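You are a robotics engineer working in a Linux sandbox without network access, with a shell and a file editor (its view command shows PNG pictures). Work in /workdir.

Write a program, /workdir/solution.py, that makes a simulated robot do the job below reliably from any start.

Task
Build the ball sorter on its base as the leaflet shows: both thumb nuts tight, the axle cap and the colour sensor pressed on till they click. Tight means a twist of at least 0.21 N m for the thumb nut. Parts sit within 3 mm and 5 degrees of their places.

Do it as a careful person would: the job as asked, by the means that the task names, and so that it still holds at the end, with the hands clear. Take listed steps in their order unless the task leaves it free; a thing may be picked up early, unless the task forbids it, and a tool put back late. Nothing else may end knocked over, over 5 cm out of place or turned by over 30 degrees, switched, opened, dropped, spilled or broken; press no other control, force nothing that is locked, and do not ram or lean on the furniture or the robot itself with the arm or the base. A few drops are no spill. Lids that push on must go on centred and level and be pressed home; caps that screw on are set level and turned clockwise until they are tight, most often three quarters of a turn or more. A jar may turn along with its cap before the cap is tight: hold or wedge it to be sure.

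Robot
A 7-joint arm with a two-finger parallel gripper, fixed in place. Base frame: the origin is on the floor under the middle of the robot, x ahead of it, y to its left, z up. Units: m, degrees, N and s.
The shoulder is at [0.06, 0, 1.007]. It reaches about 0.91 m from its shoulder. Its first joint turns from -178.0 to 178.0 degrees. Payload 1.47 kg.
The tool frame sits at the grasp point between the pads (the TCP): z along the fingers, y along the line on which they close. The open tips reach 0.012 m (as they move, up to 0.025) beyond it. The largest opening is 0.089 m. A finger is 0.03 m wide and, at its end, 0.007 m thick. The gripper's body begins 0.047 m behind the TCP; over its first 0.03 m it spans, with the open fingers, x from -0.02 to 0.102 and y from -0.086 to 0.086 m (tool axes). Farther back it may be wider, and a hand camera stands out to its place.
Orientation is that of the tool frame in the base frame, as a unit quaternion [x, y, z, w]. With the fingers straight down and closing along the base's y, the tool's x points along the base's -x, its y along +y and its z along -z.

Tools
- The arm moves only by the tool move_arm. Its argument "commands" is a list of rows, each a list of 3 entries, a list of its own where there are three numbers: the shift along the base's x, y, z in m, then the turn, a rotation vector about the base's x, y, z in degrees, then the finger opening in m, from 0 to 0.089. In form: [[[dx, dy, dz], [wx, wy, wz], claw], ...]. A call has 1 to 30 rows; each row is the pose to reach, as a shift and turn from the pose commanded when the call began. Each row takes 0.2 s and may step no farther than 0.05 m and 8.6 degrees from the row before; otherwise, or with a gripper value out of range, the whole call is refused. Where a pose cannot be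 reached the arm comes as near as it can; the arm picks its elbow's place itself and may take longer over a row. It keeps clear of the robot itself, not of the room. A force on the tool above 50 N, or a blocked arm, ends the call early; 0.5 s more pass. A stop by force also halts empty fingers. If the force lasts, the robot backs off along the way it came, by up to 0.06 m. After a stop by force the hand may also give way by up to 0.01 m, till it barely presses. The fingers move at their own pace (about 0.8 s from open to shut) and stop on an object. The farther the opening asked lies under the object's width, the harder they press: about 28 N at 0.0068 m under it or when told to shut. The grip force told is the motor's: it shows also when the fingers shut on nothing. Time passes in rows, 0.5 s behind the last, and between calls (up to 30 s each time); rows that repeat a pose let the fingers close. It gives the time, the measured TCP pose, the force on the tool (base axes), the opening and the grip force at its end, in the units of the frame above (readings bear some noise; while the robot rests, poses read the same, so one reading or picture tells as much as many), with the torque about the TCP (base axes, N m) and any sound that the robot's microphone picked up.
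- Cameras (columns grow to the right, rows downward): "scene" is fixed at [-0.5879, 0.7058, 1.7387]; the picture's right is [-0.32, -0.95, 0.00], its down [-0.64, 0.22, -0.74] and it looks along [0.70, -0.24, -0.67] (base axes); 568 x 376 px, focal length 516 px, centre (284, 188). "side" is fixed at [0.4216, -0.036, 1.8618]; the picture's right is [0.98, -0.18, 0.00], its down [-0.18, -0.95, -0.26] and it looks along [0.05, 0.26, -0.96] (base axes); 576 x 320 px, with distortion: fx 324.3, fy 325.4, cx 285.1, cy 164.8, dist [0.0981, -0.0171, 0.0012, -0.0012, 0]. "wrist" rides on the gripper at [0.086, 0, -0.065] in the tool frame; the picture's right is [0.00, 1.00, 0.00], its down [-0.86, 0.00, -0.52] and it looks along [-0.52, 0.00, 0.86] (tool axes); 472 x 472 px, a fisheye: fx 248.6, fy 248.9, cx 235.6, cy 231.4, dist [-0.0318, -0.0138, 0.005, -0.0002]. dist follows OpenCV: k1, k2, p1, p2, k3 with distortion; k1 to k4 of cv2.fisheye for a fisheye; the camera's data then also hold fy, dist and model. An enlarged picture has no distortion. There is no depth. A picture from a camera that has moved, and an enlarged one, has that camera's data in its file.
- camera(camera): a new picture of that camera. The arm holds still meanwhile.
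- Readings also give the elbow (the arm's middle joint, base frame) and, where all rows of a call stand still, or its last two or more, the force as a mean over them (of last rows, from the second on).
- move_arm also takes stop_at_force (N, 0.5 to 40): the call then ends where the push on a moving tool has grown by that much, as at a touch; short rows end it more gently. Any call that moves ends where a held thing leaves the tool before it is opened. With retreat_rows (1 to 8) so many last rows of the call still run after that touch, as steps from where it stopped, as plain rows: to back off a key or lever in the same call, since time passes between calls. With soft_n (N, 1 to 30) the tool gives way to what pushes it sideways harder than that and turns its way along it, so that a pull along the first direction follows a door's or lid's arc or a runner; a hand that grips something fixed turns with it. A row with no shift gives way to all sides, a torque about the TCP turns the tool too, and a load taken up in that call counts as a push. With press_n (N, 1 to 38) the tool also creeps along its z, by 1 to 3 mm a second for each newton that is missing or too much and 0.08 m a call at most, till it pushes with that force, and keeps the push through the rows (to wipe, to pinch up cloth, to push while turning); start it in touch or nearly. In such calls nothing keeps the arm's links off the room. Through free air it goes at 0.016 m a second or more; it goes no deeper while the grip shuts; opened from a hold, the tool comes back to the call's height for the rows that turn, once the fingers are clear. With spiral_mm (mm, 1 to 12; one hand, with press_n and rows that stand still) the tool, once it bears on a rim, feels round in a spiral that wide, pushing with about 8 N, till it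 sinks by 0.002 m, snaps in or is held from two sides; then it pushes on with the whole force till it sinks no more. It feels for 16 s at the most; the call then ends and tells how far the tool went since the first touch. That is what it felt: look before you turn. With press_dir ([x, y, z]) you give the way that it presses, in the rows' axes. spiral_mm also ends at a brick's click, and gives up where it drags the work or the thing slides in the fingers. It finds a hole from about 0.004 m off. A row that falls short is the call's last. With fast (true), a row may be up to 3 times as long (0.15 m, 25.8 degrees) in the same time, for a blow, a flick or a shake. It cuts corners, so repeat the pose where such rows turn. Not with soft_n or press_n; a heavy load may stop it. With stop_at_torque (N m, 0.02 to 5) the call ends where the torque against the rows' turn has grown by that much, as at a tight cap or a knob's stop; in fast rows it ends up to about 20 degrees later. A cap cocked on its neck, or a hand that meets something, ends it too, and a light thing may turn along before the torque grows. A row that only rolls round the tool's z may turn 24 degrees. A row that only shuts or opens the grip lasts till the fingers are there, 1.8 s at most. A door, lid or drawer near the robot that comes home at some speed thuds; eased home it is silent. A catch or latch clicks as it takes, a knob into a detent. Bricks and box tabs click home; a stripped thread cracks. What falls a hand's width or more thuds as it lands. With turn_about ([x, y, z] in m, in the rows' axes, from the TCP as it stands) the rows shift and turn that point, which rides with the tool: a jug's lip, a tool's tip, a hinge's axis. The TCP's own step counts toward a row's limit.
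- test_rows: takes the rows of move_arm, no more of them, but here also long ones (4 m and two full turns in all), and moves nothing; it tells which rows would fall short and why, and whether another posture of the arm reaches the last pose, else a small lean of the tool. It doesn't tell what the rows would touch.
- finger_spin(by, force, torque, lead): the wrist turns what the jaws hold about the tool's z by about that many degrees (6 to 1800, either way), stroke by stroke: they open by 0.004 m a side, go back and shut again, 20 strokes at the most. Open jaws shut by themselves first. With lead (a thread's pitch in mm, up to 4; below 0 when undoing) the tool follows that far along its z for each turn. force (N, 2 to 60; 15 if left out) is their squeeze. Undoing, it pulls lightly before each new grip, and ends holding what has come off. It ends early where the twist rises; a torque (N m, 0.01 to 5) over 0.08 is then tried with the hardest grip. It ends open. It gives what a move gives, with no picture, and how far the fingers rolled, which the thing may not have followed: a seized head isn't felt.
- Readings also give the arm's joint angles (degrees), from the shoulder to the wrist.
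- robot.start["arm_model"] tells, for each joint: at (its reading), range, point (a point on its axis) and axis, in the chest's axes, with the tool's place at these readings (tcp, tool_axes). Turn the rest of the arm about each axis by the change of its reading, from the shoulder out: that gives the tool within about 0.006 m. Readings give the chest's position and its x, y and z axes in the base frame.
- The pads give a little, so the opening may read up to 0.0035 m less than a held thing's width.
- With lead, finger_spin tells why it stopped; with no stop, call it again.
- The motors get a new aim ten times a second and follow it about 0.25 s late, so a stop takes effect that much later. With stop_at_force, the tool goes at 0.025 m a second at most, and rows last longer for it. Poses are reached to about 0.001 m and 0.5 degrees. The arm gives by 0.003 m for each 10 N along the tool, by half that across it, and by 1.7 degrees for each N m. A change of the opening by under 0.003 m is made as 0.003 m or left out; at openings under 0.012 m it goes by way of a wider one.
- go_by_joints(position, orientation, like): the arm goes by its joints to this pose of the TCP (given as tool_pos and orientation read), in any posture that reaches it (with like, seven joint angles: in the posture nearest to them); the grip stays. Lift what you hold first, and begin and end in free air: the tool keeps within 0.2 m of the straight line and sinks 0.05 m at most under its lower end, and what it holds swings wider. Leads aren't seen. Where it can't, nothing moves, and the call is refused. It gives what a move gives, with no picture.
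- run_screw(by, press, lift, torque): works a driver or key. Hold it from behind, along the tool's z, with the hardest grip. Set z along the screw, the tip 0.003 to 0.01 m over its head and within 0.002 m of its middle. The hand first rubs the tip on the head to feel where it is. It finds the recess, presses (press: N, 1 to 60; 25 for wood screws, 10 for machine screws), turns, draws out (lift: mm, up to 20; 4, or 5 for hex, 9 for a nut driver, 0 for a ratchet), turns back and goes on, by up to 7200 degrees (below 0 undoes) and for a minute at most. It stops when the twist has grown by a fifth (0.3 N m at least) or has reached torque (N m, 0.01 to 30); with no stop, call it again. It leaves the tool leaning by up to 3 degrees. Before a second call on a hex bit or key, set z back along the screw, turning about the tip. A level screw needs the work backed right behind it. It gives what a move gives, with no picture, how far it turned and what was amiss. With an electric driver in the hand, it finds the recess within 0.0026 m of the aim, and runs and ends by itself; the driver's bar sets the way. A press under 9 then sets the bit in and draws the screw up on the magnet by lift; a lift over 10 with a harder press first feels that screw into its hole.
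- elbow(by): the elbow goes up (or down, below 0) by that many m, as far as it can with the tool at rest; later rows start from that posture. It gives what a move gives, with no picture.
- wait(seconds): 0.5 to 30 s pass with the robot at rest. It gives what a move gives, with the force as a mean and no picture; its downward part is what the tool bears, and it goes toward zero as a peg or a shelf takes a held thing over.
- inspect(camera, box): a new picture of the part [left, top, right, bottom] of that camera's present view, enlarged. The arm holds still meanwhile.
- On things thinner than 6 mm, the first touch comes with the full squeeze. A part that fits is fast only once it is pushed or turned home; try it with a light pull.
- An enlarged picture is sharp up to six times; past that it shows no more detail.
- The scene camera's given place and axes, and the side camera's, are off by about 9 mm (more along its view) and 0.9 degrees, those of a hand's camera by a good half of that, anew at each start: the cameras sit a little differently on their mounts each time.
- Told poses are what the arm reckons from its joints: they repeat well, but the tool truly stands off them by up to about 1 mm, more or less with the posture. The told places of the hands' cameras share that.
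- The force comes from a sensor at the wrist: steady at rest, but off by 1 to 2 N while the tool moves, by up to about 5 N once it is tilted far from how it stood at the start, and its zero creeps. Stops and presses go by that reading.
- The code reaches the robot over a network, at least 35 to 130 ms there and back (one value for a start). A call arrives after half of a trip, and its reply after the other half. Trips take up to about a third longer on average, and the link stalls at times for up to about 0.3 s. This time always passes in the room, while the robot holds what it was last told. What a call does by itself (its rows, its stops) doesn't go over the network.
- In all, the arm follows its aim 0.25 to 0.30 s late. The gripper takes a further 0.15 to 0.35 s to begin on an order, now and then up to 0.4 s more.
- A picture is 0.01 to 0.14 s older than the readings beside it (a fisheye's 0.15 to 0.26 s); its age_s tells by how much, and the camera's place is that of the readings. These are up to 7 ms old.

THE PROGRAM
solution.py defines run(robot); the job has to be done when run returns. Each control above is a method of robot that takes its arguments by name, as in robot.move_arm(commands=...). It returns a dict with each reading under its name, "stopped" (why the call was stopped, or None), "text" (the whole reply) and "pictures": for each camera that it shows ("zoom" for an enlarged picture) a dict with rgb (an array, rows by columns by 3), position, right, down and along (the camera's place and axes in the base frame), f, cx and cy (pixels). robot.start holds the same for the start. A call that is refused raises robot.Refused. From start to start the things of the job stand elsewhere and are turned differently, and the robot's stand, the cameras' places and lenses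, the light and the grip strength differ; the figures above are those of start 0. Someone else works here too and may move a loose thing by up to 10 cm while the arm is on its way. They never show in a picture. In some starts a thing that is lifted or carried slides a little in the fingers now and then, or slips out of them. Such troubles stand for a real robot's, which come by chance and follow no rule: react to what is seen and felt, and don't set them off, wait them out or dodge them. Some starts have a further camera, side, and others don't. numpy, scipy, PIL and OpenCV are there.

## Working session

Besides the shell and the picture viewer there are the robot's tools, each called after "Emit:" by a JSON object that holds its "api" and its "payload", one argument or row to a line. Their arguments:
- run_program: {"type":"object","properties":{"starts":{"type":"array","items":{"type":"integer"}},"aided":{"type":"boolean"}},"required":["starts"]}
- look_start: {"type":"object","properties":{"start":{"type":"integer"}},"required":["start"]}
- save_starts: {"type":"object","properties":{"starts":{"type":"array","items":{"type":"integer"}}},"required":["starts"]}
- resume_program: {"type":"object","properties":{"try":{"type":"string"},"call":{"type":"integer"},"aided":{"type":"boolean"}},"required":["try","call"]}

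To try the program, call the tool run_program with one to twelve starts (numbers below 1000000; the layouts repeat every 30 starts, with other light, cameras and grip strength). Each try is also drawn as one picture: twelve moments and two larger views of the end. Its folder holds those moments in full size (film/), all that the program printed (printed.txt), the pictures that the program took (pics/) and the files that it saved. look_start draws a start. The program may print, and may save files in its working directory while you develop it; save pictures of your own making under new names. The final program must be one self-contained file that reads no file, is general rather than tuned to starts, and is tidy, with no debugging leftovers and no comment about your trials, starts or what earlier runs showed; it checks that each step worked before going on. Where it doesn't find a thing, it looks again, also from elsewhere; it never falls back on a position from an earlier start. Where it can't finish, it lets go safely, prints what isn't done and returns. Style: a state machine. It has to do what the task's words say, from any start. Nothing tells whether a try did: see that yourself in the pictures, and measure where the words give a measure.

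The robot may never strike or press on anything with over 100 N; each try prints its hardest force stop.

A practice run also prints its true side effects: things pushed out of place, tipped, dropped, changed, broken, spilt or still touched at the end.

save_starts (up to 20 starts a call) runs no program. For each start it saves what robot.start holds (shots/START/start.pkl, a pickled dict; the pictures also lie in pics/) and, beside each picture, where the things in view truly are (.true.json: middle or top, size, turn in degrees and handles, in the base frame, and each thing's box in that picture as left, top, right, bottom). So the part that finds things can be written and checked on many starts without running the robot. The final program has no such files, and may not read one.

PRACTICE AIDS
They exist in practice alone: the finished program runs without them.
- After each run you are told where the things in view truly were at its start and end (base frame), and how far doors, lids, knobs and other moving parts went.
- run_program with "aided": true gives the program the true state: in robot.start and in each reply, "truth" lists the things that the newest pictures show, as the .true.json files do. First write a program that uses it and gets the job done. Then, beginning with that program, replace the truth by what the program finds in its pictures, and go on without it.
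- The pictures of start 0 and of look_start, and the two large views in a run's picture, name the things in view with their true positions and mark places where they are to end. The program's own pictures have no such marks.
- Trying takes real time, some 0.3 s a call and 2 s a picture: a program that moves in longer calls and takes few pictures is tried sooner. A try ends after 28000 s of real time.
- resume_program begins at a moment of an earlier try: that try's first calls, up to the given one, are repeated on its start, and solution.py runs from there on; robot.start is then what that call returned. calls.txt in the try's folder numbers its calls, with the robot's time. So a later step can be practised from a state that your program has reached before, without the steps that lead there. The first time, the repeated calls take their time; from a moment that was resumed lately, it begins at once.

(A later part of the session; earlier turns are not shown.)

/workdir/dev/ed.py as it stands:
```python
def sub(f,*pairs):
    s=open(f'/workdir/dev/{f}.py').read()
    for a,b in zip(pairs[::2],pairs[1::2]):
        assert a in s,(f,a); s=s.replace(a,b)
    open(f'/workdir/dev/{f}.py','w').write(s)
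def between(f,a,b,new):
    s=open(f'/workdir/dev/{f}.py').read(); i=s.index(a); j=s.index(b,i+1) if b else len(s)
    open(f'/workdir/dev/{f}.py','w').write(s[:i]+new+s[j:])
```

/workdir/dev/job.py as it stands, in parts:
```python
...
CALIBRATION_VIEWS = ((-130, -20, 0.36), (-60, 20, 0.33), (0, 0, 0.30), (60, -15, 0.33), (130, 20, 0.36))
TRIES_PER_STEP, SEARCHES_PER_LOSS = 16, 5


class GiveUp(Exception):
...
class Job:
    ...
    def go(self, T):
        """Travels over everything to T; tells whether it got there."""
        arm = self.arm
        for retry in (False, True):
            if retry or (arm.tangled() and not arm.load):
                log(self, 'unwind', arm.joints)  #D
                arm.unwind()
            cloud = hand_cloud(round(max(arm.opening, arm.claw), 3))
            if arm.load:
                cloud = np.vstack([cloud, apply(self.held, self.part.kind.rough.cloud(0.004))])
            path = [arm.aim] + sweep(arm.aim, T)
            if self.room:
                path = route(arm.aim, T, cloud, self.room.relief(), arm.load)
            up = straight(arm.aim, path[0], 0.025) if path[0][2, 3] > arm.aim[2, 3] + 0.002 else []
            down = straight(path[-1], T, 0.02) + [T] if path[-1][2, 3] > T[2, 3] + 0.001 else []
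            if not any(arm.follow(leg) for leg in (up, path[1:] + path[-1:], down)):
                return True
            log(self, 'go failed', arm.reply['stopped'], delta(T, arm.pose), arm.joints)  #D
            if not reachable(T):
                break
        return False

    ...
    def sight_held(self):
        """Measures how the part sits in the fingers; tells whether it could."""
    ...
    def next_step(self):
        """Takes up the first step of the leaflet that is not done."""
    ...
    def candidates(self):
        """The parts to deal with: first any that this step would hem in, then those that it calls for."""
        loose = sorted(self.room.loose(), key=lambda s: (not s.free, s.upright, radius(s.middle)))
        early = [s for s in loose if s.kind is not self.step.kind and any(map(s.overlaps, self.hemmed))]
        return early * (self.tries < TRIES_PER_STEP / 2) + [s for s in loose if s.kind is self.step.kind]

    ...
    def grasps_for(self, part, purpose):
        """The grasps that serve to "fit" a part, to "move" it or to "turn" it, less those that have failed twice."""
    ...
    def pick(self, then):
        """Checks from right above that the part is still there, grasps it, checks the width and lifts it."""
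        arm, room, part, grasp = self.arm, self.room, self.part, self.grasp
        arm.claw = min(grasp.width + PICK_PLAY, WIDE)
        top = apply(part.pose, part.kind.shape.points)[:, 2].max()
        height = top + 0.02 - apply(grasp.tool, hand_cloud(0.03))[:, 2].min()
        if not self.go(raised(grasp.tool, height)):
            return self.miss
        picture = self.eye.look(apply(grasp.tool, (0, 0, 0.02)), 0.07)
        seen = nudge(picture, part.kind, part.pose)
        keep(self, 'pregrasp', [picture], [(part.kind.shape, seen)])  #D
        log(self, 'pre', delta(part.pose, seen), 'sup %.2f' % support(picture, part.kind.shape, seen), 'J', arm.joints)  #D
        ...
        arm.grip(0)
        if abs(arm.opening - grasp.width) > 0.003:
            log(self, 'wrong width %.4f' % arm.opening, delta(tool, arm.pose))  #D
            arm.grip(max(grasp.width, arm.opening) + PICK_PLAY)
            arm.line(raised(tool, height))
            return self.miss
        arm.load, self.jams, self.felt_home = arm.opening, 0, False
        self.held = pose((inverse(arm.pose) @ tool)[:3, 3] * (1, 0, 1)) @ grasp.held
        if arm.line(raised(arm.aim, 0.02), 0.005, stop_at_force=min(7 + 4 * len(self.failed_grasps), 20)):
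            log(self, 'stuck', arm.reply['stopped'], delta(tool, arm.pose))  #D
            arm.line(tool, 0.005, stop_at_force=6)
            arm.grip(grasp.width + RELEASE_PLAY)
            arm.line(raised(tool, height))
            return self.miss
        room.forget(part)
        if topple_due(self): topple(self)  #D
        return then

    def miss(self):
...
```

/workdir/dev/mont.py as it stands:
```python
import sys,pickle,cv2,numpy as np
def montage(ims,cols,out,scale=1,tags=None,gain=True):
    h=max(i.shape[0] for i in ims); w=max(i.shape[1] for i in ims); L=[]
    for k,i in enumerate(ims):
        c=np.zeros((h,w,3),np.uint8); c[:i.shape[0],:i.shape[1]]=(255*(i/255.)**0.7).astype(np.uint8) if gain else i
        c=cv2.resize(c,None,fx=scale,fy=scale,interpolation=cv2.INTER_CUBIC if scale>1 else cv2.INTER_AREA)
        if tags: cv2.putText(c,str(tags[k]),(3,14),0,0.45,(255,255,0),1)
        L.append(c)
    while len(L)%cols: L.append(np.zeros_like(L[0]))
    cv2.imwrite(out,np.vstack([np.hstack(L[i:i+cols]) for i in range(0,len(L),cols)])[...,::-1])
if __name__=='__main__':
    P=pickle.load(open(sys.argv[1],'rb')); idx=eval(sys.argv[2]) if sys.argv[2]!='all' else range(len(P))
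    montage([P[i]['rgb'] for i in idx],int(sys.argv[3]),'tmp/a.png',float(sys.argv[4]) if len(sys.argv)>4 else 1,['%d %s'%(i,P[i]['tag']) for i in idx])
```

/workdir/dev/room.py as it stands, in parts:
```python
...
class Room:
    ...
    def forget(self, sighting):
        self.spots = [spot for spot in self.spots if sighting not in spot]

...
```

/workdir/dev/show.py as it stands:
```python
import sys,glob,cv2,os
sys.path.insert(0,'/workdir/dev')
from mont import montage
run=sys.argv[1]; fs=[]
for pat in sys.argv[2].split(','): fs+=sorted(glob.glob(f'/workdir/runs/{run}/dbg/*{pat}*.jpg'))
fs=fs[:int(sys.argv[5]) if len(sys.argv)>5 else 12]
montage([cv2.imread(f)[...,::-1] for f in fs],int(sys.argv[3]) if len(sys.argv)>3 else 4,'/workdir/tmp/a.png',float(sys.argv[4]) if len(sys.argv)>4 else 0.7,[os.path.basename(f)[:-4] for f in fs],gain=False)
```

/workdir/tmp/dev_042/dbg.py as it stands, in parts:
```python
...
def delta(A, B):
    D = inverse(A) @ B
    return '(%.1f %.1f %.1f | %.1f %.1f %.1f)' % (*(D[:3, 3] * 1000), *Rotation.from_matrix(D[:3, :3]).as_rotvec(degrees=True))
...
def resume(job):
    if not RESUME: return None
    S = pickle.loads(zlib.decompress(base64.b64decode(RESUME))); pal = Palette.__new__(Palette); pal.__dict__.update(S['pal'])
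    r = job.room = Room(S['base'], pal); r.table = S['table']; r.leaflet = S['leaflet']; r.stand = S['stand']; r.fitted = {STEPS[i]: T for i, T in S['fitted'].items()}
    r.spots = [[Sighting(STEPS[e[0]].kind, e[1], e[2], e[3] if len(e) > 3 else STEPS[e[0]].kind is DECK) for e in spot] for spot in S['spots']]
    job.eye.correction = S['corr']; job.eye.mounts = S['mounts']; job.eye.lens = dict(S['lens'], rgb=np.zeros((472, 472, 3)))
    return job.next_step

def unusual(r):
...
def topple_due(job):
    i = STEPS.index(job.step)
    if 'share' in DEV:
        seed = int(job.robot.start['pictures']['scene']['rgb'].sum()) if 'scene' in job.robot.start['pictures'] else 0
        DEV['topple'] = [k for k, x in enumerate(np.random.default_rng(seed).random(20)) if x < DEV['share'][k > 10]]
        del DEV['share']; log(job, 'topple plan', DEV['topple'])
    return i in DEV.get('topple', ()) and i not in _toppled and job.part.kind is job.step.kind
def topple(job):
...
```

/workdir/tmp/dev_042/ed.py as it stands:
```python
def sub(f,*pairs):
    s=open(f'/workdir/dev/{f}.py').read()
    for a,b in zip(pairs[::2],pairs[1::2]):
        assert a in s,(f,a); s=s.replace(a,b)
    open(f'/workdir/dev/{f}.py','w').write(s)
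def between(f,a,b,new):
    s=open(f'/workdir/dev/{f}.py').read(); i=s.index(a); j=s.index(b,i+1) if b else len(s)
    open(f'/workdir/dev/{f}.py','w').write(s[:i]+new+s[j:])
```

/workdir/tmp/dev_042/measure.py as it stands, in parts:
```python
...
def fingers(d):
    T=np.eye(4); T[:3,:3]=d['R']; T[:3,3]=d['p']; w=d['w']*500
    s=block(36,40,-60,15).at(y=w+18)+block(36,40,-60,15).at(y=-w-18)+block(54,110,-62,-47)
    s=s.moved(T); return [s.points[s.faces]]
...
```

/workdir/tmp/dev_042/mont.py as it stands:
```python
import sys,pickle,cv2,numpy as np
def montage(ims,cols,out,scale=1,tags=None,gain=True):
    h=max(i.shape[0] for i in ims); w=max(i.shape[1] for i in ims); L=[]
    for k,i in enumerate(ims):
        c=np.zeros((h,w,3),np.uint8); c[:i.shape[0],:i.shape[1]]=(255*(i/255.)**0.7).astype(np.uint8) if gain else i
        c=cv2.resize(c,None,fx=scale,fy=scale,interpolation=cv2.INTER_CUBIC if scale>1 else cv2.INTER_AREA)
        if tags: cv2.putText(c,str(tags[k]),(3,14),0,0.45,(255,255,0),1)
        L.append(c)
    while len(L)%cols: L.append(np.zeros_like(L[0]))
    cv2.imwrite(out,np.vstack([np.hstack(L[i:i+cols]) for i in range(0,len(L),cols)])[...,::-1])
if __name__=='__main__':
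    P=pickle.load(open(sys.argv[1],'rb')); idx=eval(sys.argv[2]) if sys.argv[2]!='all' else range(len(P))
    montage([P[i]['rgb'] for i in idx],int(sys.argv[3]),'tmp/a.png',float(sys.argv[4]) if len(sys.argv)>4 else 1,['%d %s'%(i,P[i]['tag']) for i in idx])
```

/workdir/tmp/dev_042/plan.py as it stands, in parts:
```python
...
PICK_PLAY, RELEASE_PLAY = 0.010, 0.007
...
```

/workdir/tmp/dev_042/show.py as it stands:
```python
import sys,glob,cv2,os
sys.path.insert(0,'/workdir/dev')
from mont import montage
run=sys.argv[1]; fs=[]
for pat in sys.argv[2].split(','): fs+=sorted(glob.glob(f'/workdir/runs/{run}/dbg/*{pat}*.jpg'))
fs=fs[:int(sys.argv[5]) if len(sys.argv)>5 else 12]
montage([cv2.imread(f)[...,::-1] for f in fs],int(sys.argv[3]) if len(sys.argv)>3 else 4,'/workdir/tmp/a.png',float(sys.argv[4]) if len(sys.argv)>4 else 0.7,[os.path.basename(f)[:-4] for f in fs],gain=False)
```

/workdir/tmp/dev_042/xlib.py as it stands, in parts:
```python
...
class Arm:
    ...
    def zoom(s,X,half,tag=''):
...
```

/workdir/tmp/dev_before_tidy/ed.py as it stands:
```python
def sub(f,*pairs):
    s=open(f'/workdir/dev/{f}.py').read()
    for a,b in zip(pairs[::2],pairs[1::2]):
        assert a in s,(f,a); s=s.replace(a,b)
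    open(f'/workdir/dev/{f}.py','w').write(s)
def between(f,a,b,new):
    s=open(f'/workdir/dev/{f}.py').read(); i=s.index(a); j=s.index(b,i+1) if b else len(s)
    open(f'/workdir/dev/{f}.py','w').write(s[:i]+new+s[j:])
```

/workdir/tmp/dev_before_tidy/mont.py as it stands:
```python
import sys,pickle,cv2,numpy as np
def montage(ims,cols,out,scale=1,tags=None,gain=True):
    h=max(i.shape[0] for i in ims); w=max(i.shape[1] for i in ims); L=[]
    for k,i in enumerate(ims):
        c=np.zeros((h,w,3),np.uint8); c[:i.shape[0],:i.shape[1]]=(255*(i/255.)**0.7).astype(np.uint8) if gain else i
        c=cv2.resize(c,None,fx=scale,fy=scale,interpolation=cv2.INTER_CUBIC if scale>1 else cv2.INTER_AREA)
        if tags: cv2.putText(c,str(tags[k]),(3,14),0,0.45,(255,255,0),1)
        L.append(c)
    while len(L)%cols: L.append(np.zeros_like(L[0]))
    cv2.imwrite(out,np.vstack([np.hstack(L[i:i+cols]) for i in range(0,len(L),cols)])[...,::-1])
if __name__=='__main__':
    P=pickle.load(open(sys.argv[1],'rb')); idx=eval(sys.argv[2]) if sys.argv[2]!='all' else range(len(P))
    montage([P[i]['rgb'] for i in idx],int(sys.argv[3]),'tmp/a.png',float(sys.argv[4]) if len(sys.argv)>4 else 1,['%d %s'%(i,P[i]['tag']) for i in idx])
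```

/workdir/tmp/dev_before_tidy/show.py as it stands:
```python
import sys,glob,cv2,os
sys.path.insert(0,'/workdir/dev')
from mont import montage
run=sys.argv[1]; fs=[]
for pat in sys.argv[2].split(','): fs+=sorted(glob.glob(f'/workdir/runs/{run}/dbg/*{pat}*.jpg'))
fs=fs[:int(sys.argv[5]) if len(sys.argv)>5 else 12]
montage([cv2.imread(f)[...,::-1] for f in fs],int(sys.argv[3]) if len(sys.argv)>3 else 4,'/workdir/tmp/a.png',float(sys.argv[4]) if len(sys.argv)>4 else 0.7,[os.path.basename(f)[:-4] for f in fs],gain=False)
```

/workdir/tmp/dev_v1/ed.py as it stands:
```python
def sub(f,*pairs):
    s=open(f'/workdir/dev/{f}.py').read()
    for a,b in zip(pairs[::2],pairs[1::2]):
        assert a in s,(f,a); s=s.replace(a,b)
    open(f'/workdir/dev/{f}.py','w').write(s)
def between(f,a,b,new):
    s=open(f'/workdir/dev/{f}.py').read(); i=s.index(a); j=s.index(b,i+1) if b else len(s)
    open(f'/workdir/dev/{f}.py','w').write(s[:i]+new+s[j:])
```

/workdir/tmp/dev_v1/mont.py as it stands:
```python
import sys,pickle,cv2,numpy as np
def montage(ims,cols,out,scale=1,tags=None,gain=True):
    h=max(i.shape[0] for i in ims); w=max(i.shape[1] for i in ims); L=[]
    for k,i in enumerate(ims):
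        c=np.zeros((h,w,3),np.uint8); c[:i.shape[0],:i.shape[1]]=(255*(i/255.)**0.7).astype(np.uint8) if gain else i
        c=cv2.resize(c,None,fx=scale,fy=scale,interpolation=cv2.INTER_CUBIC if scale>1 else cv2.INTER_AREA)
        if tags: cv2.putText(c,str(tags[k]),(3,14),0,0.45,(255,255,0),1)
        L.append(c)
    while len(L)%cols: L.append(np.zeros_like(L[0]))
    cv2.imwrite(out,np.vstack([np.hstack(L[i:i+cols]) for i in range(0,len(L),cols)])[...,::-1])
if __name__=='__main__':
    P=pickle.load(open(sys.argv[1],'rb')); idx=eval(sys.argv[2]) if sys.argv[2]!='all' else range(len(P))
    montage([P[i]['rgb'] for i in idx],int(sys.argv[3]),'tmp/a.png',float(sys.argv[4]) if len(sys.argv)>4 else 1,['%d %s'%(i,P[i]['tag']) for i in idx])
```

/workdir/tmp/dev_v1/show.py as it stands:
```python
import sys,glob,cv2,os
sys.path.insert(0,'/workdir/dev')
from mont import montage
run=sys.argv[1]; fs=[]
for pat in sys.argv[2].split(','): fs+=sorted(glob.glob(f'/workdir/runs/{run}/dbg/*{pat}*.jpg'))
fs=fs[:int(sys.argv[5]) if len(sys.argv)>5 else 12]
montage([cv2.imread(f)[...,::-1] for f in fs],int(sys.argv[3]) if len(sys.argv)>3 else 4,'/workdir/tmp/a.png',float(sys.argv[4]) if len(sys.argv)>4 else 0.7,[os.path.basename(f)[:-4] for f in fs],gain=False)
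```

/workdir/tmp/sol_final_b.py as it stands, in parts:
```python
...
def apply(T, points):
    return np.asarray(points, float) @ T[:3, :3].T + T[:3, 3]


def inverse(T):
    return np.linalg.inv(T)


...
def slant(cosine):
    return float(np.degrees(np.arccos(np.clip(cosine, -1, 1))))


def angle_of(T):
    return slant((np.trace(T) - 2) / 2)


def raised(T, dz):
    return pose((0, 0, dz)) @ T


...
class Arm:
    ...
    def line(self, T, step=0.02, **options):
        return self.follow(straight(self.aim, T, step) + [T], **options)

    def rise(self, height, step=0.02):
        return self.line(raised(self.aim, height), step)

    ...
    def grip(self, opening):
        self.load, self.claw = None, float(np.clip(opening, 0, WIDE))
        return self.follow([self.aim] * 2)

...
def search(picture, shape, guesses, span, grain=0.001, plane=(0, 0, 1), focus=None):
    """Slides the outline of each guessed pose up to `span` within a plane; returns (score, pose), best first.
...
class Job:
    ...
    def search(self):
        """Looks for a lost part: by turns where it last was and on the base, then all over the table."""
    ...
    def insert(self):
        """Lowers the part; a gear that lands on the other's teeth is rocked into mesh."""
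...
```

View /workdir/tmp/a.png

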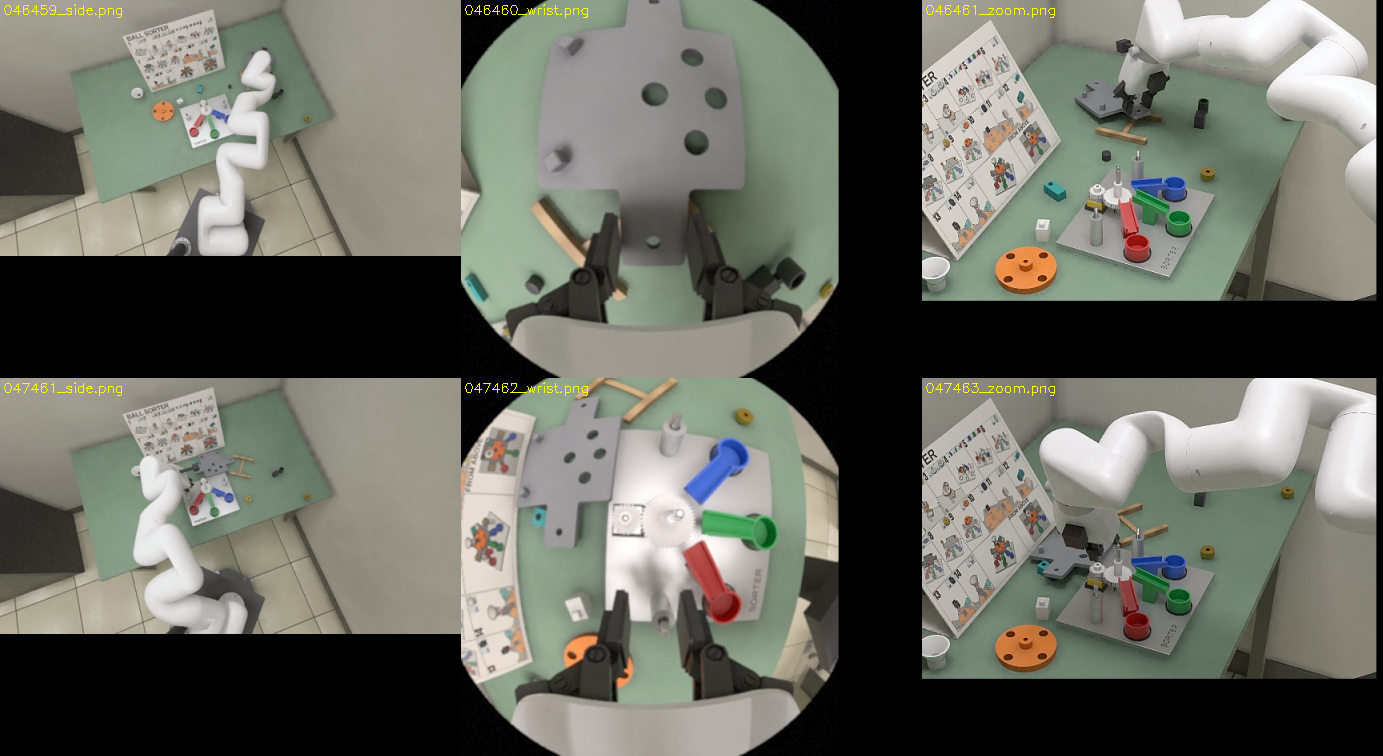

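```bash
cd /workdir && grep -n "class Step" -A26 dev/kit.py; grep -n "def chute" -A16 dev/kit.py; grep -n "peg(" dev/kit.py | head; grep -H "chute: verify\|bracket: verify\|tube: verify\|sensor: verify" runs/0[234]*/log.txt | python3 -c "
import sys,re
for l in sys.stdin:
    m=re.search(r'\| (\S+) (\S+) (\S+)\)',l)
    if abs(float(m[3]))>1.8: print(l[5:130].strip())
"; python3 - <<'E'
import sys,cv2,glob,os
sys.path.insert(0,'/workdir/dev')
from mont import montage
fs=sorted(glob.glob('/workdir/runs/044_start98/pics/*zoom.png'))
sel=fs[38:54]
montage([cv2.imread(f)[...,::-1] for f in sel],6,'/workdir/tmp/a.png',0.46,[os.path.basename(f) for f in sel],gain=True)
E
```

```text
177:class Step:
178-    """One part to fit: its place on the part of an earlier step or on the base, and what secures it."""
179-    kind: Kind
180-    place: np.ndarray
181-    carrier: Kind = None
182-    finish: str = None
183-
184-    def met(self, offset):
185-        """Tells whether a part with that offset from its place counts as fitted."""
186-        turn = 0 if self.kind.round else wrap(heading(offset[:, 0]), self.kind.period)
187-        return np.linalg.norm(offset[:3, 3]) < 0.0028 and slant(offset[2, 2]) < 4 and abs(turn) < 4.5
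188-
189-
190-def seat(x=0.0, y=0.0, z=0.0, yaw=0.0, turn=0.0):
191-    """A pose given in mm and then swung round the origin by `turn`. The base's origin is the axle's foot."""
192-    return pose(yaw=turn) @ pose(np.array([x, y, z]) * MM, yaw)
193-
194-
195-STEPS = [
196-    Step(MOTOR, seat(y=42.5)),
197-    Step(LARGE_GEAR, seat(z=29)),
198-    Step(SMALL_GEAR, seat(z=29), MOTOR),
199-    *[Step(CHUTES[c], seat(y=-68, yaw=-90, turn=angle)) for c, angle in COLOURS.items()],
200-    *[Step(CUPS[c], seat(y=-125, turn=angle)) for c, angle in COLOURS.items()],
201-    *[Step(PILLAR, seat(x=x)) for x in (-98, 98)],
202-    Step(DECK, seat(z=62)),
203-    *[Step(NUT, seat(x=x, z=70), finish="screw") for x in (-98, 98)],
17:def chute():
18-    """A trough that falls toward +x, on a square post."""
19-    def floor(x):
20-        return 36.9 - 0.24 * x
21-    section = [(-9, 13), (-12, 13), (-12, 0), (12, 0), (12, 13), (9, 13), (9, 3), (-9, 3)]
22-    top = rectangle(24, 24, 0)
23-    top[:, 2] = floor(top[:, 0]) + 1
24-    return (loft([np.array([(x, y, floor(x) + z) for y, z in section]) for x in (-33.7, 33.3)])
25-            + loft([rectangle(24, 24, 0), top]))
26-
27-
28-def deck():
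29-    half = [(62, -62), (62, -22), (116, -22), (116, 22), (62, 22), (62, 82)]
30-    rim = np.array(half + [(-x, y) for x, y in half[::-1]], float)
31-    shape = loft([np.c_[rim, np.zeros(12)], np.c_[rim, np.full(12, 8)]]) + mark(circle(8.6, 8, 24))
32-    for angle in (-50, 0, 50):
33-        shape += mark(circle(8.1, 8, 24)).at(y=-42).turned(angle)
35:        shape += mark(circle(4.4, 8, 24)).at(x=98 * side) + peg(10, 8, 23, 1.2).at(y=76).turned(35 * side)
58:        shape += (tube(25.5, 22.7, 0, 3.8).at(y=-125) + peg(10, 0, 15, 1.2).at(y=-68)).turned(angle)
166:BRACKET = Kind("sensor bracket", "white", socket_block(29, 30) + peg(10, 30, 40, 1.2).at(x=9), 360,
020_start28/log.txt: 1352 feed tube: verify (-0.3 0.1 0.0 | 0.0 0.0 3.1) sup 0.65 TRUE d [-0.2, -0.1, -0.5] tilt 0
```

View /workdir/tmp/a.png

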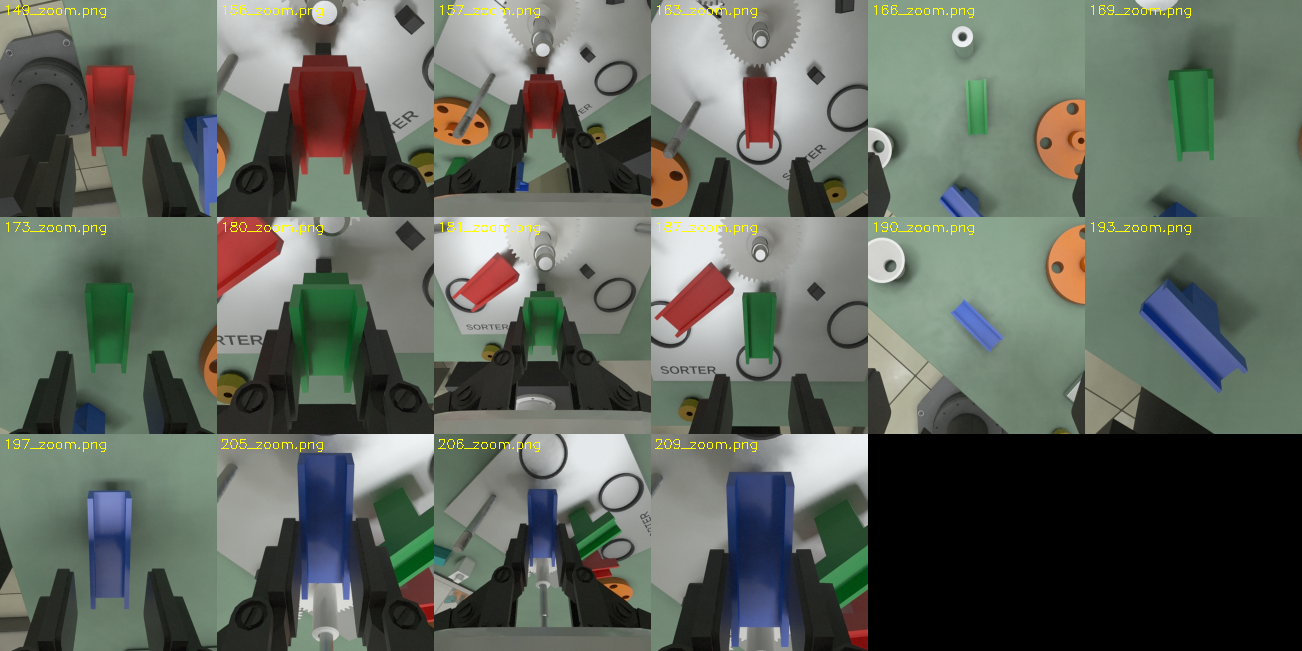

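```bash
cd /workdir && python3 - <<'E'
import sys,cv2,glob,os
sys.path.insert(0,'/workdir/dev')
from mont import montage
fs=sorted(glob.glob('/workdir/runs/044_start98/pics/*zoom.png'))
sel=fs[53:83]
montage([cv2.imread(f)[...,::-1] for f in sel],6,'/workdir/tmp/a.png',0.46,[os.path.basename(f) for f in sel],gain=True)
E
grep -h "chute: insert\|chute: probe\|chute: spiral" runs/04[03]*/log.txt | grep -v "insert.*(\S* \S* -\?0\.[0-9] " | cut -c1-170 | head -20
```

```text
  415 blue chute: probe [-1. -0.] (-0.3 0.1 -0.3 | -0.0 -0.0 0.1)
  467 blue chute: probe [-1.  0.] (-0.6 0.2 0.1 | 0.1 -0.0 -0.3)
  387 blue chute: probe [-1.  0.] (-0.2 0.0 -12.0 | 0.4 -0.2 -0.0)
  390 blue chute: probe [ 1. -0.] (0.4 0.4 -13.2 | -0.0 0.2 -0.0)
  396 blue chute: probe [ 0. -1.] (0.1 -0.8 0.0 | -0.1 -0.2 -0.0)
  379 blue chute: probe [-1.3  1.1] (-1.4 1.3 -0.2 | 0.2 -0.1 -0.2)
  316 red chute: probe [-1.  0.] (-0.5 0.5 -0.0 | -0.3 -0.1 0.2)
  392 blue chute: probe [-1.  0.] (-0.6 -0.3 -13.3 | -0.0 0.1 -0.2)
  398 blue chute: probe [ 1. -0.] (0.6 0.6 0.1 | 0.0 0.0 -0.2)
  296 red chute: probe [-1. -0.] (-0.0 0.4 -13.4 | -0.1 0.3 -0.1)
  299 red chute: probe [1. 0.] (0.7 0.4 -13.5 | -0.0 -0.4 -0.1)
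  303 red chute: probe [-0. -1.] (0.2 0.3 -13.4 | -0.1 0.1 -0.0)
  306 red chute: probe [0. 1.] (0.2 1.3 -13.4 | -0.0 0.1 -0.0)
  310 red chute: probe [-2. -0.] (-0.3 0.4 -13.3 | 0.1 0.4 -0.5)
  314 red chute: probe [2. 0.] (0.3 0.3 -13.1 | -0.1 -0.3 0.3)
  291 red chute: probe [-1. -0.] (-0.4 0.2 -12.0 | -0.0 0.2 -0.0)
  295 red chute: probe [1. 0.] (0.0 0.3 -11.9 | 0.0 -0.4 -0.0)
  298 red chute: probe [ 0. -1.] (0.2 -0.7 -13.2 | -0.3 0.1 -0.0)
  304 red chute: probe [-0.  1.] (-0.1 0.3 -0.2 | 0.2 -0.2 -0.0)
  392 blue chute: probe [-1. -0.] (-0.7 -0.5 -12.9 | -0.2 0.2 -0.0)
```

View /workdir/tmp/a.png

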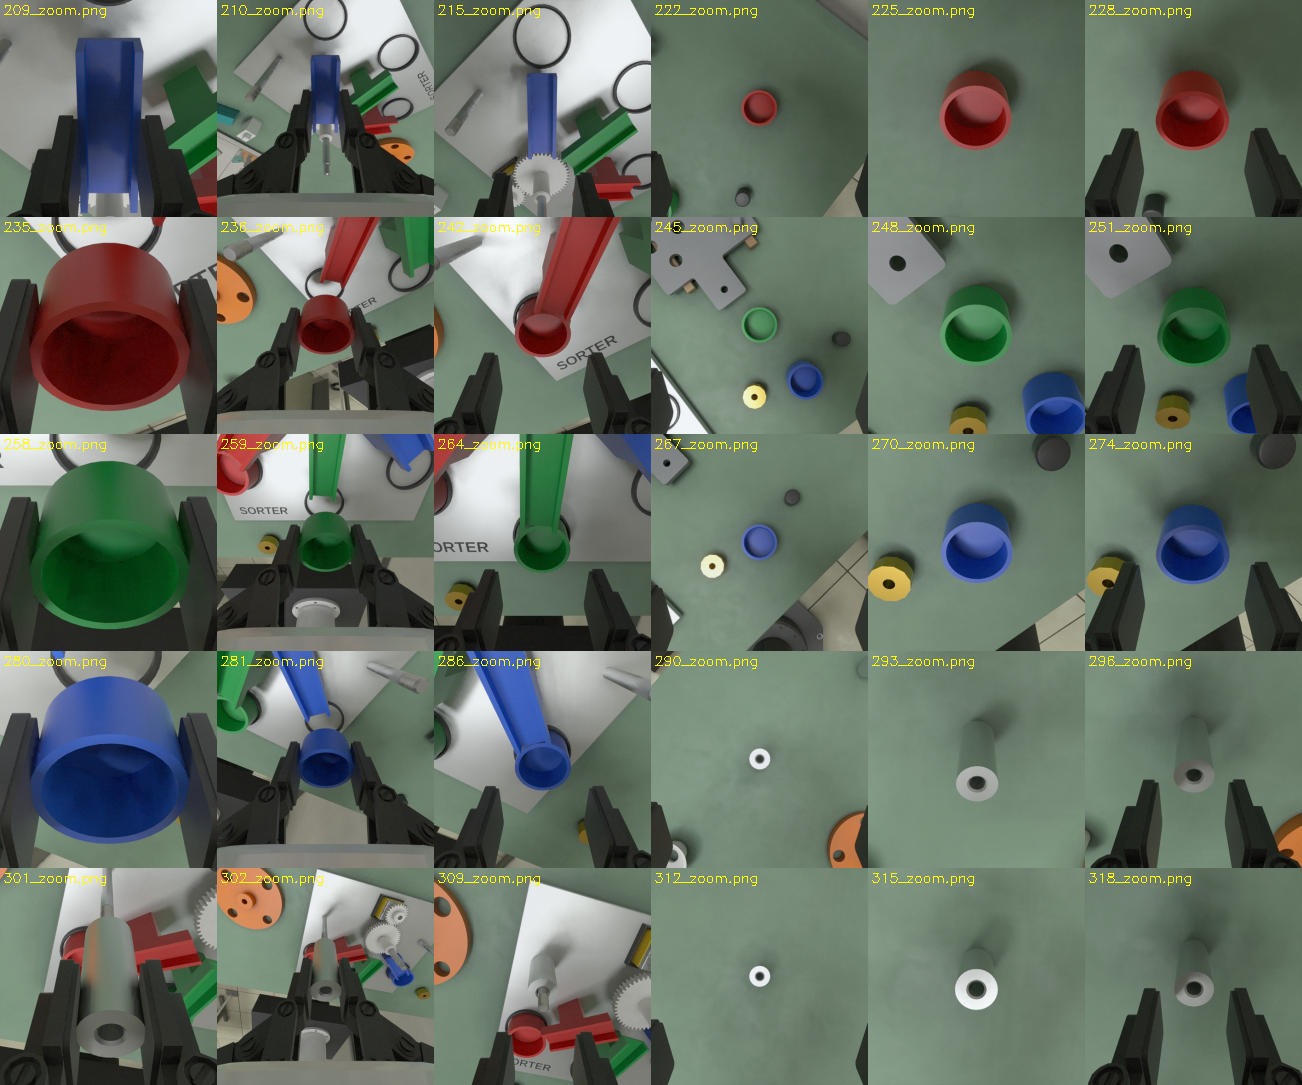

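```bash
cd /workdir && cat > tmp/e55.py <<'E'
import sys; sys.path.insert(0,'/workdir/dev')
from ed import *
sub('job','''TRIES_PER_STEP, SEARCHES_PER_LOSS = 16, 5
''','''TRIES_PER_STEP, SEARCHES_PER_LOSS = 16, 5
SAG_ALLOWED, SAG_CLEARED = 6.0, 10.0
''',
'''        """Travels over everything to T; tells whether it got there."""''',
'''        """Travels over everything to T, with room for a held part to sag; tells whether it got there."""''',
'''                cloud = np.vstack([cloud, apply(self.held, self.part.kind.rough.cloud(0.004))])
''','''                load = apply(self.held, self.part.kind.rough.cloud(0.004))
                sag = np.outer(np.abs(load[:, 0]), (0, 0, np.radians(SAG_CLEARED)))
                cloud = np.vstack([cloud, load, load + sag])
''',
'''        if arm.line(raised(arm.aim, 0.02), 0.005, stop_at_force=min(7 + 4 * len(self.failed_grasps), 20)):
            log(self, 'stuck', arm.reply['stopped'], delta(tool, arm.pose))  #D
            arm.line(tool, 0.005, stop_at_force=6)
            arm.grip(grasp.width + RELEASE_PLAY)
            arm.line(raised(tool, height))
            return self.miss
        room.forget(part)
        if topple_due(self): topple(self)  #D
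        return then
''','''        return partial(self.lift, then)

    def lift(self, then):
        """Lifts the part; one that is stuck, or a deck plate that sags, is set back and let go."""
        arm, start = self.arm, self.arm.aim
        stuck = arm.line(raised(start, 0.02), 0.005, stop_at_force=min(7 + 4 * len(self.failed_grasps), 20))
        if stuck or (self.part.kind is DECK and self.sags()):
            log(self, 'stuck' if stuck else 'SAGS', arm.reply['stopped'], delta(start, arm.pose))  #D
            arm.line(start, 0.005, stop_at_force=6)
            log(self, 'set back', arm.reply['stopped'], delta(start, arm.pose))  #D
            arm.grip(self.grasp.width + RELEASE_PLAY)
            arm.rise(0.05)
            return self.miss
        self.room.forget(self.part)
        if topple_due(self): topple(self)  #D
        return then

    def sags(self):
        """Lifts the part a little more and looks whether it has swung down in the fingers."""
        expected = self.held
        self.arm.rise(0.02, 0.005)
        self.sight_held()
        change, self.held = inverse(expected) @ self.held, expected
        return slant(change[2, 2]) > SAG_ALLOWED
''',
'''        """Checks from right above that the part is still there, grasps it, checks the width and lifts it."""
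        arm, room, part, grasp = self.arm, self.room, self.part, self.grasp
''','''        """Checks from right above that the part is still there, grasps it and checks the width."""
        arm, part, grasp = self.arm, self.part, self.grasp
''')
sub('dbg','''    return job.next_step
''','''    if DEV.get('gripped'):
        job.next_step(); job.part = job.candidates()[0]
        job.grasp = min(job.grasps_for(job.part, 'fit'), key=lambda g: np.linalg.norm((g.tool - job.arm.pose)[:3, 3]) + angle_of(inverse(g.tool) @ job.arm.pose) / 500)
        job.held = job.grasp.held; job.arm.load = job.arm.opening; job.arm.claw = 0
        log(job, 'gripped', delta(job.grasp.tool, job.arm.pose))
        return partial(job.lift, job.carry)
    return job.next_step
''')
E
python3 tmp/e55.py && python3 dev/build.py resume 045_start97 11 '{"until":12,"gripped":1}' && sed -n '/def pick/,/def miss/p' dev/job.py | grep -v '#D$'
```

```text
time 558.8
['294 558.8 s move_arm', '295 558.9 s inspect']
    def pick(self, then):
        """Checks from right above that the part is still there, grasps it and checks the width."""
        arm, part, grasp = self.arm, self.part, self.grasp
        arm.claw = min(grasp.width + PICK_PLAY, WIDE)
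        top = apply(part.pose, part.kind.shape.points)[:, 2].max()
        height = top + 0.02 - apply(grasp.tool, hand_cloud(0.03))[:, 2].min()
        if not self.go(raised(grasp.tool, height)):
            return self.miss
        picture = self.eye.look(apply(grasp.tool, (0, 0, 0.02)), 0.07)
        seen = nudge(picture, part.kind, part.pose)
        if support(picture, part.kind.shape, seen) < 0.2:
            self.failed_grasps.append(grasp)
            return self.locate
        tool = seen @ inverse(part.pose) @ grasp.tool
        if arm.follow(straight(raised(tool, height - 0.005), tool, 0.004) + [tool], stop_at_force=6):
            arm.line(raised(tool, height))
            return self.miss
        arm.grip(0)
        if abs(arm.opening - grasp.width) > 0.003:
            arm.grip(max(grasp.width, arm.opening) + PICK_PLAY)
            arm.line(raised(tool, height))
            return self.miss
        arm.load, self.jams, self.felt_home = arm.opening, 0, False
        self.held = pose((inverse(arm.pose) @ tool)[:3, 3] * (1, 0, 1)) @ grasp.held
        return partial(self.lift, then)

    def lift(self, then):
        """Lifts the part; one that is stuck, or a deck plate that sags, is set back and let go."""
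        arm, start = self.arm, self.arm.aim
        stuck = arm.line(raised(start, 0.02), 0.005, stop_at_force=min(7 + 4 * len(self.failed_grasps), 20))
        if stuck or (self.part.kind is DECK and self.sags()):
            arm.line(start, 0.005, stop_at_force=6)
            arm.grip(self.grasp.width + RELEASE_PLAY)
            arm.rise(0.05)
            return self.miss
        self.room.forget(self.part)
        return then

    def sags(self):
        """Lifts the part a little more and looks whether it has swung down in the fingers."""
        expected = self.held
        self.arm.rise(0.02, 0.005)
        self.sight_held()
        change, self.held = inverse(expected) @ self.held, expected
        return slant(change[2, 2]) > SAG_ALLOWED

    def miss(self):
```

Emit:
{"api": "resume_program", "payload": {
  "try": "044_start97",
  "call": 409
}}

```text
start 97: the program ran to its end; ended at 975 s after 37 calls; force stops 0; side effects: none; picture: runs/049_start97/film.png
truly, at the start (base frame, m): motor middle [0.082, 0.544, 0.763], turned 117.0 degrees; small gear middle [0.292, 0.606, 0.75], turned -60.0 degrees; large gear middle [0.343, 0.467, 0.761], turned -24.0 degrees; chute middle [0.189, 0.617, 0.769], turned -41.0 degrees; catch cup middle [0.627, 0.014, 0.754], turned 175.0 degrees; chute middle [0.224, 0.698, 0.769], turned -4.0 degrees; catch cup middle [0.646, 0.156, 0.754], turned -63.0 degrees; chute middle [0.279, 0.409, 0.769], turned 73.0 degrees; catch cup middle [0.762, -0.103, 0.754], turned 19.0 degrees; pillar middle [0.199, 0.39, 0.771], turned -171.0 degrees; pillar middle [0.221, 0.488, 0.771], turned 178.0 degrees; deck plate middle [0.906, 0.215, 0.764], turned 10.0 degrees; pocket disc middle [0.417,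 0.566, 0.754], turned 64.0 degrees; feed tube middle [0.769, 0.05, 0.763], turned -37.0 degrees; hopper middle [0.457, 0.716, 0.761], turned 131.0 degrees; sensor bracket middle [0.515, 0.503, 0.76], turned 155.0 degrees
truly, at the end (base frame, m): motor middle [0.55, 0.381, 0.775], turned 45.0 degrees; small gear middle [0.55, 0.381, 0.791], turned -87.0 degrees; large gear middle [0.52, 0.351, 0.802], turned -21.0 degrees; chute middle [0.452, 0.356, 0.781], turned 171.0 degrees; catch cup middle [0.395, 0.362, 0.766], turned -175.0 degrees; chute middle [0.472, 0.303, 0.781], turned -135.0 degrees; catch cup middle [0.431, 0.262, 0.766], turned -48.0 degrees; chute middle [0.525, 0.283, 0.781], turned -85.0 degrees; catch cup middle [0.531, 0.226, 0.766], turned 98.0 degrees; pillar middle [0.451, 0.42, 0.783], turned 159.0 degrees; pillar middle [0.589, 0.281, 0.783], turned 133.0 degrees; deck plate middle [0.526, 0.358, 0.825], turned -45.0 degrees; pocket disc middle [0.431, 0.56, 0.754], turned 71.0 degrees; feed tube middle [0.769, 0.05, 0.763], turned -37.0 degrees; hopper middle [0.457, 0.716, 0.761], turned 131.0 degrees; sensor bracket middle [0.515, 0.503, 0.76], turned 155.0 degrees
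The ball sorter is built.
```

```bash
cd /workdir && cut -c1-220 runs/049_start97/log.txt; python3 dev/show.py 049_start97 '' 5 0.55 15
```

```text
  894 deck plate: gripped (-1.2 0.8 -0.5 | -0.1 0.2 0.6)
  902 deck plate: held (-3.8 -0.8 13.6 | 0.3 -7.4 -0.0) sup 0.20 0.30 0.67 
  902 deck plate: SAGS None (12.9 0.3 -38.1 | 0.2 0.1 0.0)
  907 deck plate: set back stopped in row 9: the force on the tool changed by as much as was asked; the commanded pose now lies on the row's line, as far along as the tool got (1.9 0.0 -3.7 | 0.3 0.1 0.1)
  917    ! out of reach, approached as far as the arm can: row 2 (row 2: the arm is stretched; short by 0.015 m and 4.0 degrees)
  917 deck plate: go failed None (-13.4 -1.0 -6.9 | 0.2 4.2 0.0) [18.6, 66.6, -19.2, 26.0, 20.3, 57.0, -4.9]
  919    ! out of reach, approached as far as the arm can: row 1 (row 1: the arm is stretched; short by 0.015 m and 4.0 degrees)
  919 deck plate: go failed None (-13.4 -1.2 -7.0 | 0.2 4.2 0.0) [18.6, 66.5, -19.2, 26.1, 20.3, 57.0, -4.9]
  920    ! out of reach, approached as far as the arm can: row 1 (row 1: the arm is stretched; short by 0.015 m and 4.0 degrees)
  920 deck plate: go failed None (-13.4 -1.2 -7.0 | 0.2 4.2 0.0) [18.6, 66.5, -19.2, 26.1, 20.3, 57.0, -4.9]
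  920 deck plate: at [0.907 0.216 0.764] tilt 6 free [('deck plate', 0.7)] 
  920 deck plate: grasp deck plate fit w 44 cost 6.7 lean 18 roll -5
  934 deck plate: pre (-0.4 0.3 -0.0 | 0.0 0.0 -0.0) sup 0.51 J [20.0, 63.3, -12.2, 48.8, 11.3, 50.7, 0.1]
  943 deck plate: held (0.9 -0.9 1.4 | 0.0 -1.2 0.2) sup 0.39 0.65 
  950 deck plate: held (0.8 -0.9 1.4 | 0.0 -1.0 0.3) sup 0.38 0.65 
  958 deck plate: insert entry 47.0 (3.2 -1.1 -7.0 | -0.2 0.4 -0.1) F [0.8, -0.3, 0.4] stopped in row 28: t base (-0.6 0.5 0.1 | 0.0 0.0 -0.1) 0.64 0.64
  964 deck plate: wiggle (3.2 -0.9 -7.0 | 0.0 0.3 0.0) [2.7, 0.2, 2.7] [0.09, 0.16, 0.01]
  971 deck plate: wiggle (-0.1 -1.3 0.9 | -0.1 0.2 0.2) [2.8, -0.9, 2.8] [0.11, 0.17, -0.07]
  971 deck plate: held (0.0 -0.0 -0.1 | -0.0 0.2 -0.1) sup 0.70 0.70 
  971 deck plate: offset (0.4 1.1 -0.1 | -0.0 -0.4 -0.1)
  975 deck plate: verify (-0.4 0.1 0.0 | 0.0 0.0 0.1) sup 0.62 
```

View /workdir/tmp/a.png

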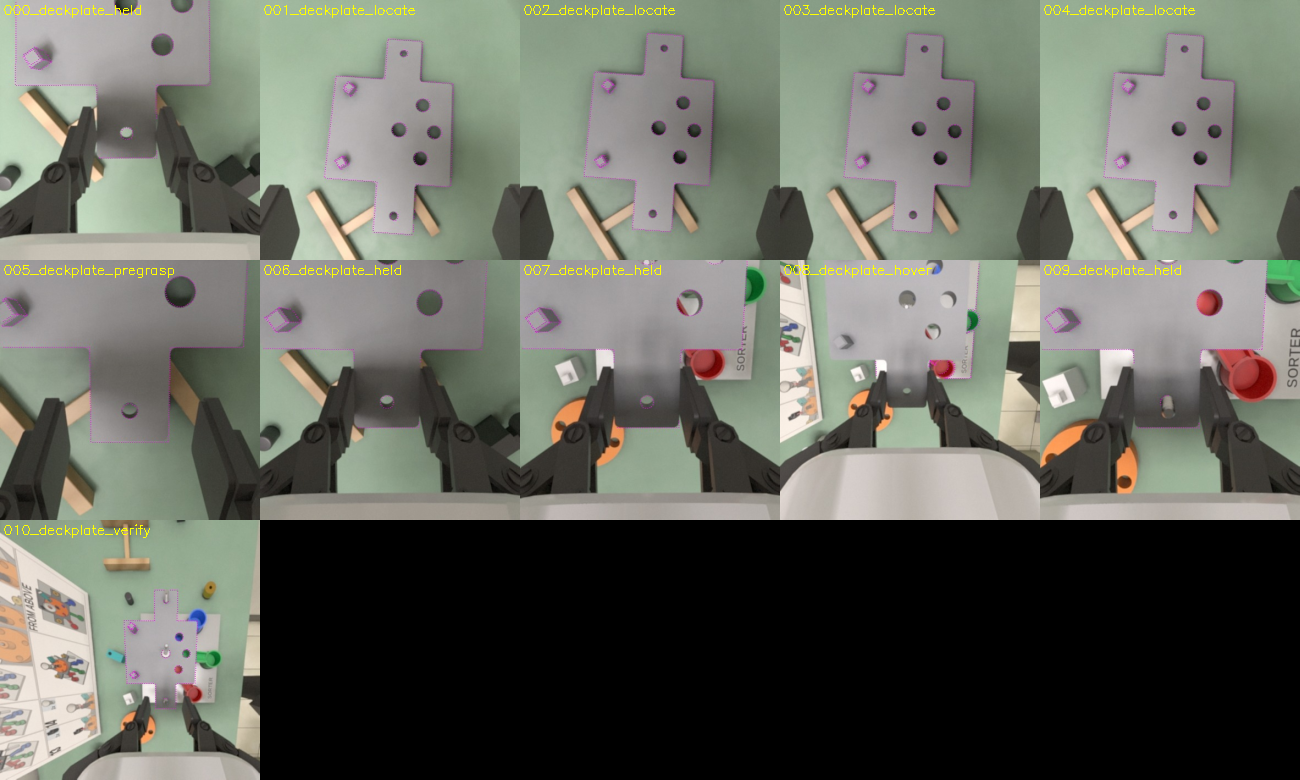

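```bash
cd /workdir && cat > tmp/e56.py <<'E'
import sys; sys.path.insert(0,'/workdir/dev')
from ed import *
sub('job','''SAG_ALLOWED, SAG_CLEARED = 6.0, 10.0
''','''SAG_ALLOWED, SAG_SLOPE = 0.016, 0.18
''','''(0, 0, np.radians(SAG_CLEARED)))''','''(0, 0, SAG_SLOPE))''',
'''        """Lifts the part a little more and looks whether it has swung down in the fingers."""
        expected = self.held
''','''        """Lifts the part a little more and looks whether it has slid or swung down in the fingers."""
        expected, points = self.held, self.part.kind.shape.points
''','''        change, self.held = inverse(expected) @ self.held, expected
        return slant(change[2, 2]) > SAG_ALLOWED
''','''        seen, self.held = self.held, expected
        return (apply(seen, points) - apply(expected, points))[:, 2].max() > SAG_ALLOWED
''')
E
python3 tmp/e56.py; grep -H ": held (" runs/0[34]*/log.txt | python3 -c "
import sys,re
n=0
for l in sys.stdin:
    m=re.search(r'\((\S+) (\S+) (\S+) \| (\S+) (\S+) (\S+)\)',l); n+=1
    if abs(float(m[3]))>3.5 or abs(float(m[5]))>7: print(l[5:120].strip())
print(n)
"
```

```text
030_start13/log.txt: 1145 pocket disc: held (-0.1 0.2 3.8 | -0.0 -0.2 1.2) sup 0.35 0.89 TRUE d [0.7, 0.5, -0.3] ti
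030_start3/log.txt:  673 pillar: held (0.9 0.5 18.6 | 0.5 -1.2 -0.3) sup 0.18 0.23 0.83 TRUE d [-0.1, 1.0, 0.1] til
030_start3/log.txt: 1282 axle cap: held (-2.9 0.4 4.0 | 0.0 -14.7 0.2) sup 0.56 0.76
032_start14/log.txt:  822 large gear: held (1.0 1.1 8.1 | -0.1 -1.5 -2.2) sup 0.20 0.56 0.62 TRUE d [-1.6, -0.4, -0
032_start20/log.txt:  227 motor: held (-1.1 -0.6 4.2 | -0.0 1.0 0.2) sup 0.48 0.70 TRUE d [1.4, 0.5, 2.3] tilt 0
032_start20/log.txt:  272 large gear: held (-0.4 -0.6 6.7 | -0.0 -1.1 0.2) sup 0.20 0.60 TRUE d [0.2, 0.1, 0.2] til
032_start4/log.txt: 1250 feed tube: held (1.6 0.2 15.4 | 1.0 -16.4 0.3) sup 0.15 0.23 0.84 TRUE d [-0.9, -1.1, -1.1
033_start15/log.txt:  545 blue cup: held (-0.1 0.0 -1.0 | -0.0 7.1 0.1) sup 0.15 0.86 TRUE d [0.1, 1.2, -1.2] tilt
033_start18/log.txt: 1100 axle cap: held (1.5 0.7 -0.5 | 0.0 -8.3 0.0) sup 0.48 0.77
033_start18/log.txt: 1103 axle cap: held (-3.7 0.2 2.3 | 0.0 13.1 0.0) sup 0.74 0.83
033_start23/log.txt: 1249 colour sensor: held (-20.1 0.5 11.8 | -5.0 39.2 -1.4) sup 0.47 0.49 0.83
033_start27/log.txt:  393 red chute: held (-0.9 -0.8 4.4 | 0.0 -2.5 -0.1) sup 0.51 0.84 TRUE d [0.6, -1.6, -0.6] ti
033_start27/log.txt: 1504 feed tube: held (-3.7 -0.8 10.7 | 0.7 18.5 0.7) sup 0.09 0.46 0.71 TRUE d [-0.1, -0.8, -0
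033_start28/log.txt: 1204 colour sensor: held (-0.5 1.0 8.2 | 0.0 9.8 -0.2) sup 0.14 0.72
034_start17/log.txt:  182 large gear: held (0.8 0.5 3.6 | -0.1 -1.7 2.1) sup 0.20 0.52 0.55 TRUE d [1.8, 0.1, -1.9]
034_start33/log.txt: 1062 colour sensor: held (-2.7 0.6 12.3 | 1.3 14.8 -0.3) sup 0.24 0.50 0.79
034_start37/log.txt: 1289 pocket disc: held (0.1 0.6 4.3 | 0.1 -0.2 2.3) sup 0.34 0.89 TRUE d [-1.1, 0.6, -0.4] til
036_start2/log.txt: 1261 axle cap: held (-0.0 -0.3 3.3 | -1.6 -12.4 -0.8) sup 0.58 0.62 0.81
038_start2/log.txt: 1317 axle cap: held (0.6 0.2 2.1 | -0.0 -9.9 -0.1) sup 0.61 0.89
040_start60/log.txt:  314 red chute: held (0.2 0.0 13.4 | -0.1 0.1 -0.0) sup 0.37 0.43 0.73
040_start60/log.txt:  429 blue chute: held (1.2 1.4 3.6 | 0.0 -4.3 0.3) sup 0.34 0.76
040_start61/log.txt:  186 large gear: held (-0.6 -0.3 4.5 | -0.0 0.2 4.1) sup 0.27 0.52 0.39
040_start61/log.txt: 1300 sensor bracket: held (0.7 -0.5 9.2 | -0.1 1.3 0.7) sup 0.17 0.75
042_start70/log.txt: 1164 pocket disc: held (-0.9 0.0 5.3 | 0.0 -0.3 -0.1) sup 0.31 0.85
042_start71/log.txt:  336 green chute: held (-0.4 0.8 4.2 | 0.0 -2.7 0.0) sup 0.36 0.80
042_start71/log.txt:  376 blue chute: held (-0.5 0.8 3.8 | 0.0 -3.0 0.2) sup 0.29 0.80
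043_start72/log.txt: 1130 axle cap: held (-1.8 -0.5 3.9 | -0.0 -20.2 -0.0) sup 0.58 0.69
043_start76/log.txt: 1261 axle cap: held (-1.4 0.5 2.4 | 0.0 -14.1 0.1) sup 0.57 0.65
043_start76/log.txt: 1264 axle cap: held (-5.0 -0.0 -0.6 | -0.0 22.1 0.0) sup 0.66 0.79
043_start82/log.txt:  190 large gear: held (0.0 -0.4 5.0 | 0.2 0.1 -1.1) sup 0.24 0.54 0.62
043_start83/log.txt: 1273 colour sensor: held (-15.0 0.1 9.6 | -4.8 41.2 -1.6) sup 0.46 0.49 0.85
045_start97/log.txt:  178 large gear: held (0.0 -0.9 4.1 | -0.1 -1.1 -0.7) sup 0.19 0.50 0.51
045_start97/log.txt:  276 red chute: held (-0.8 -0.9 4.1 | -0.0 -0.9 -0.2) sup 0.43 0.71
049_start97/log.txt:  902 deck plate: held (-3.8 -0.8 13.6 | 0.3 -7.4 -0.0) sup 0.20 0.30 0.67
1481
```

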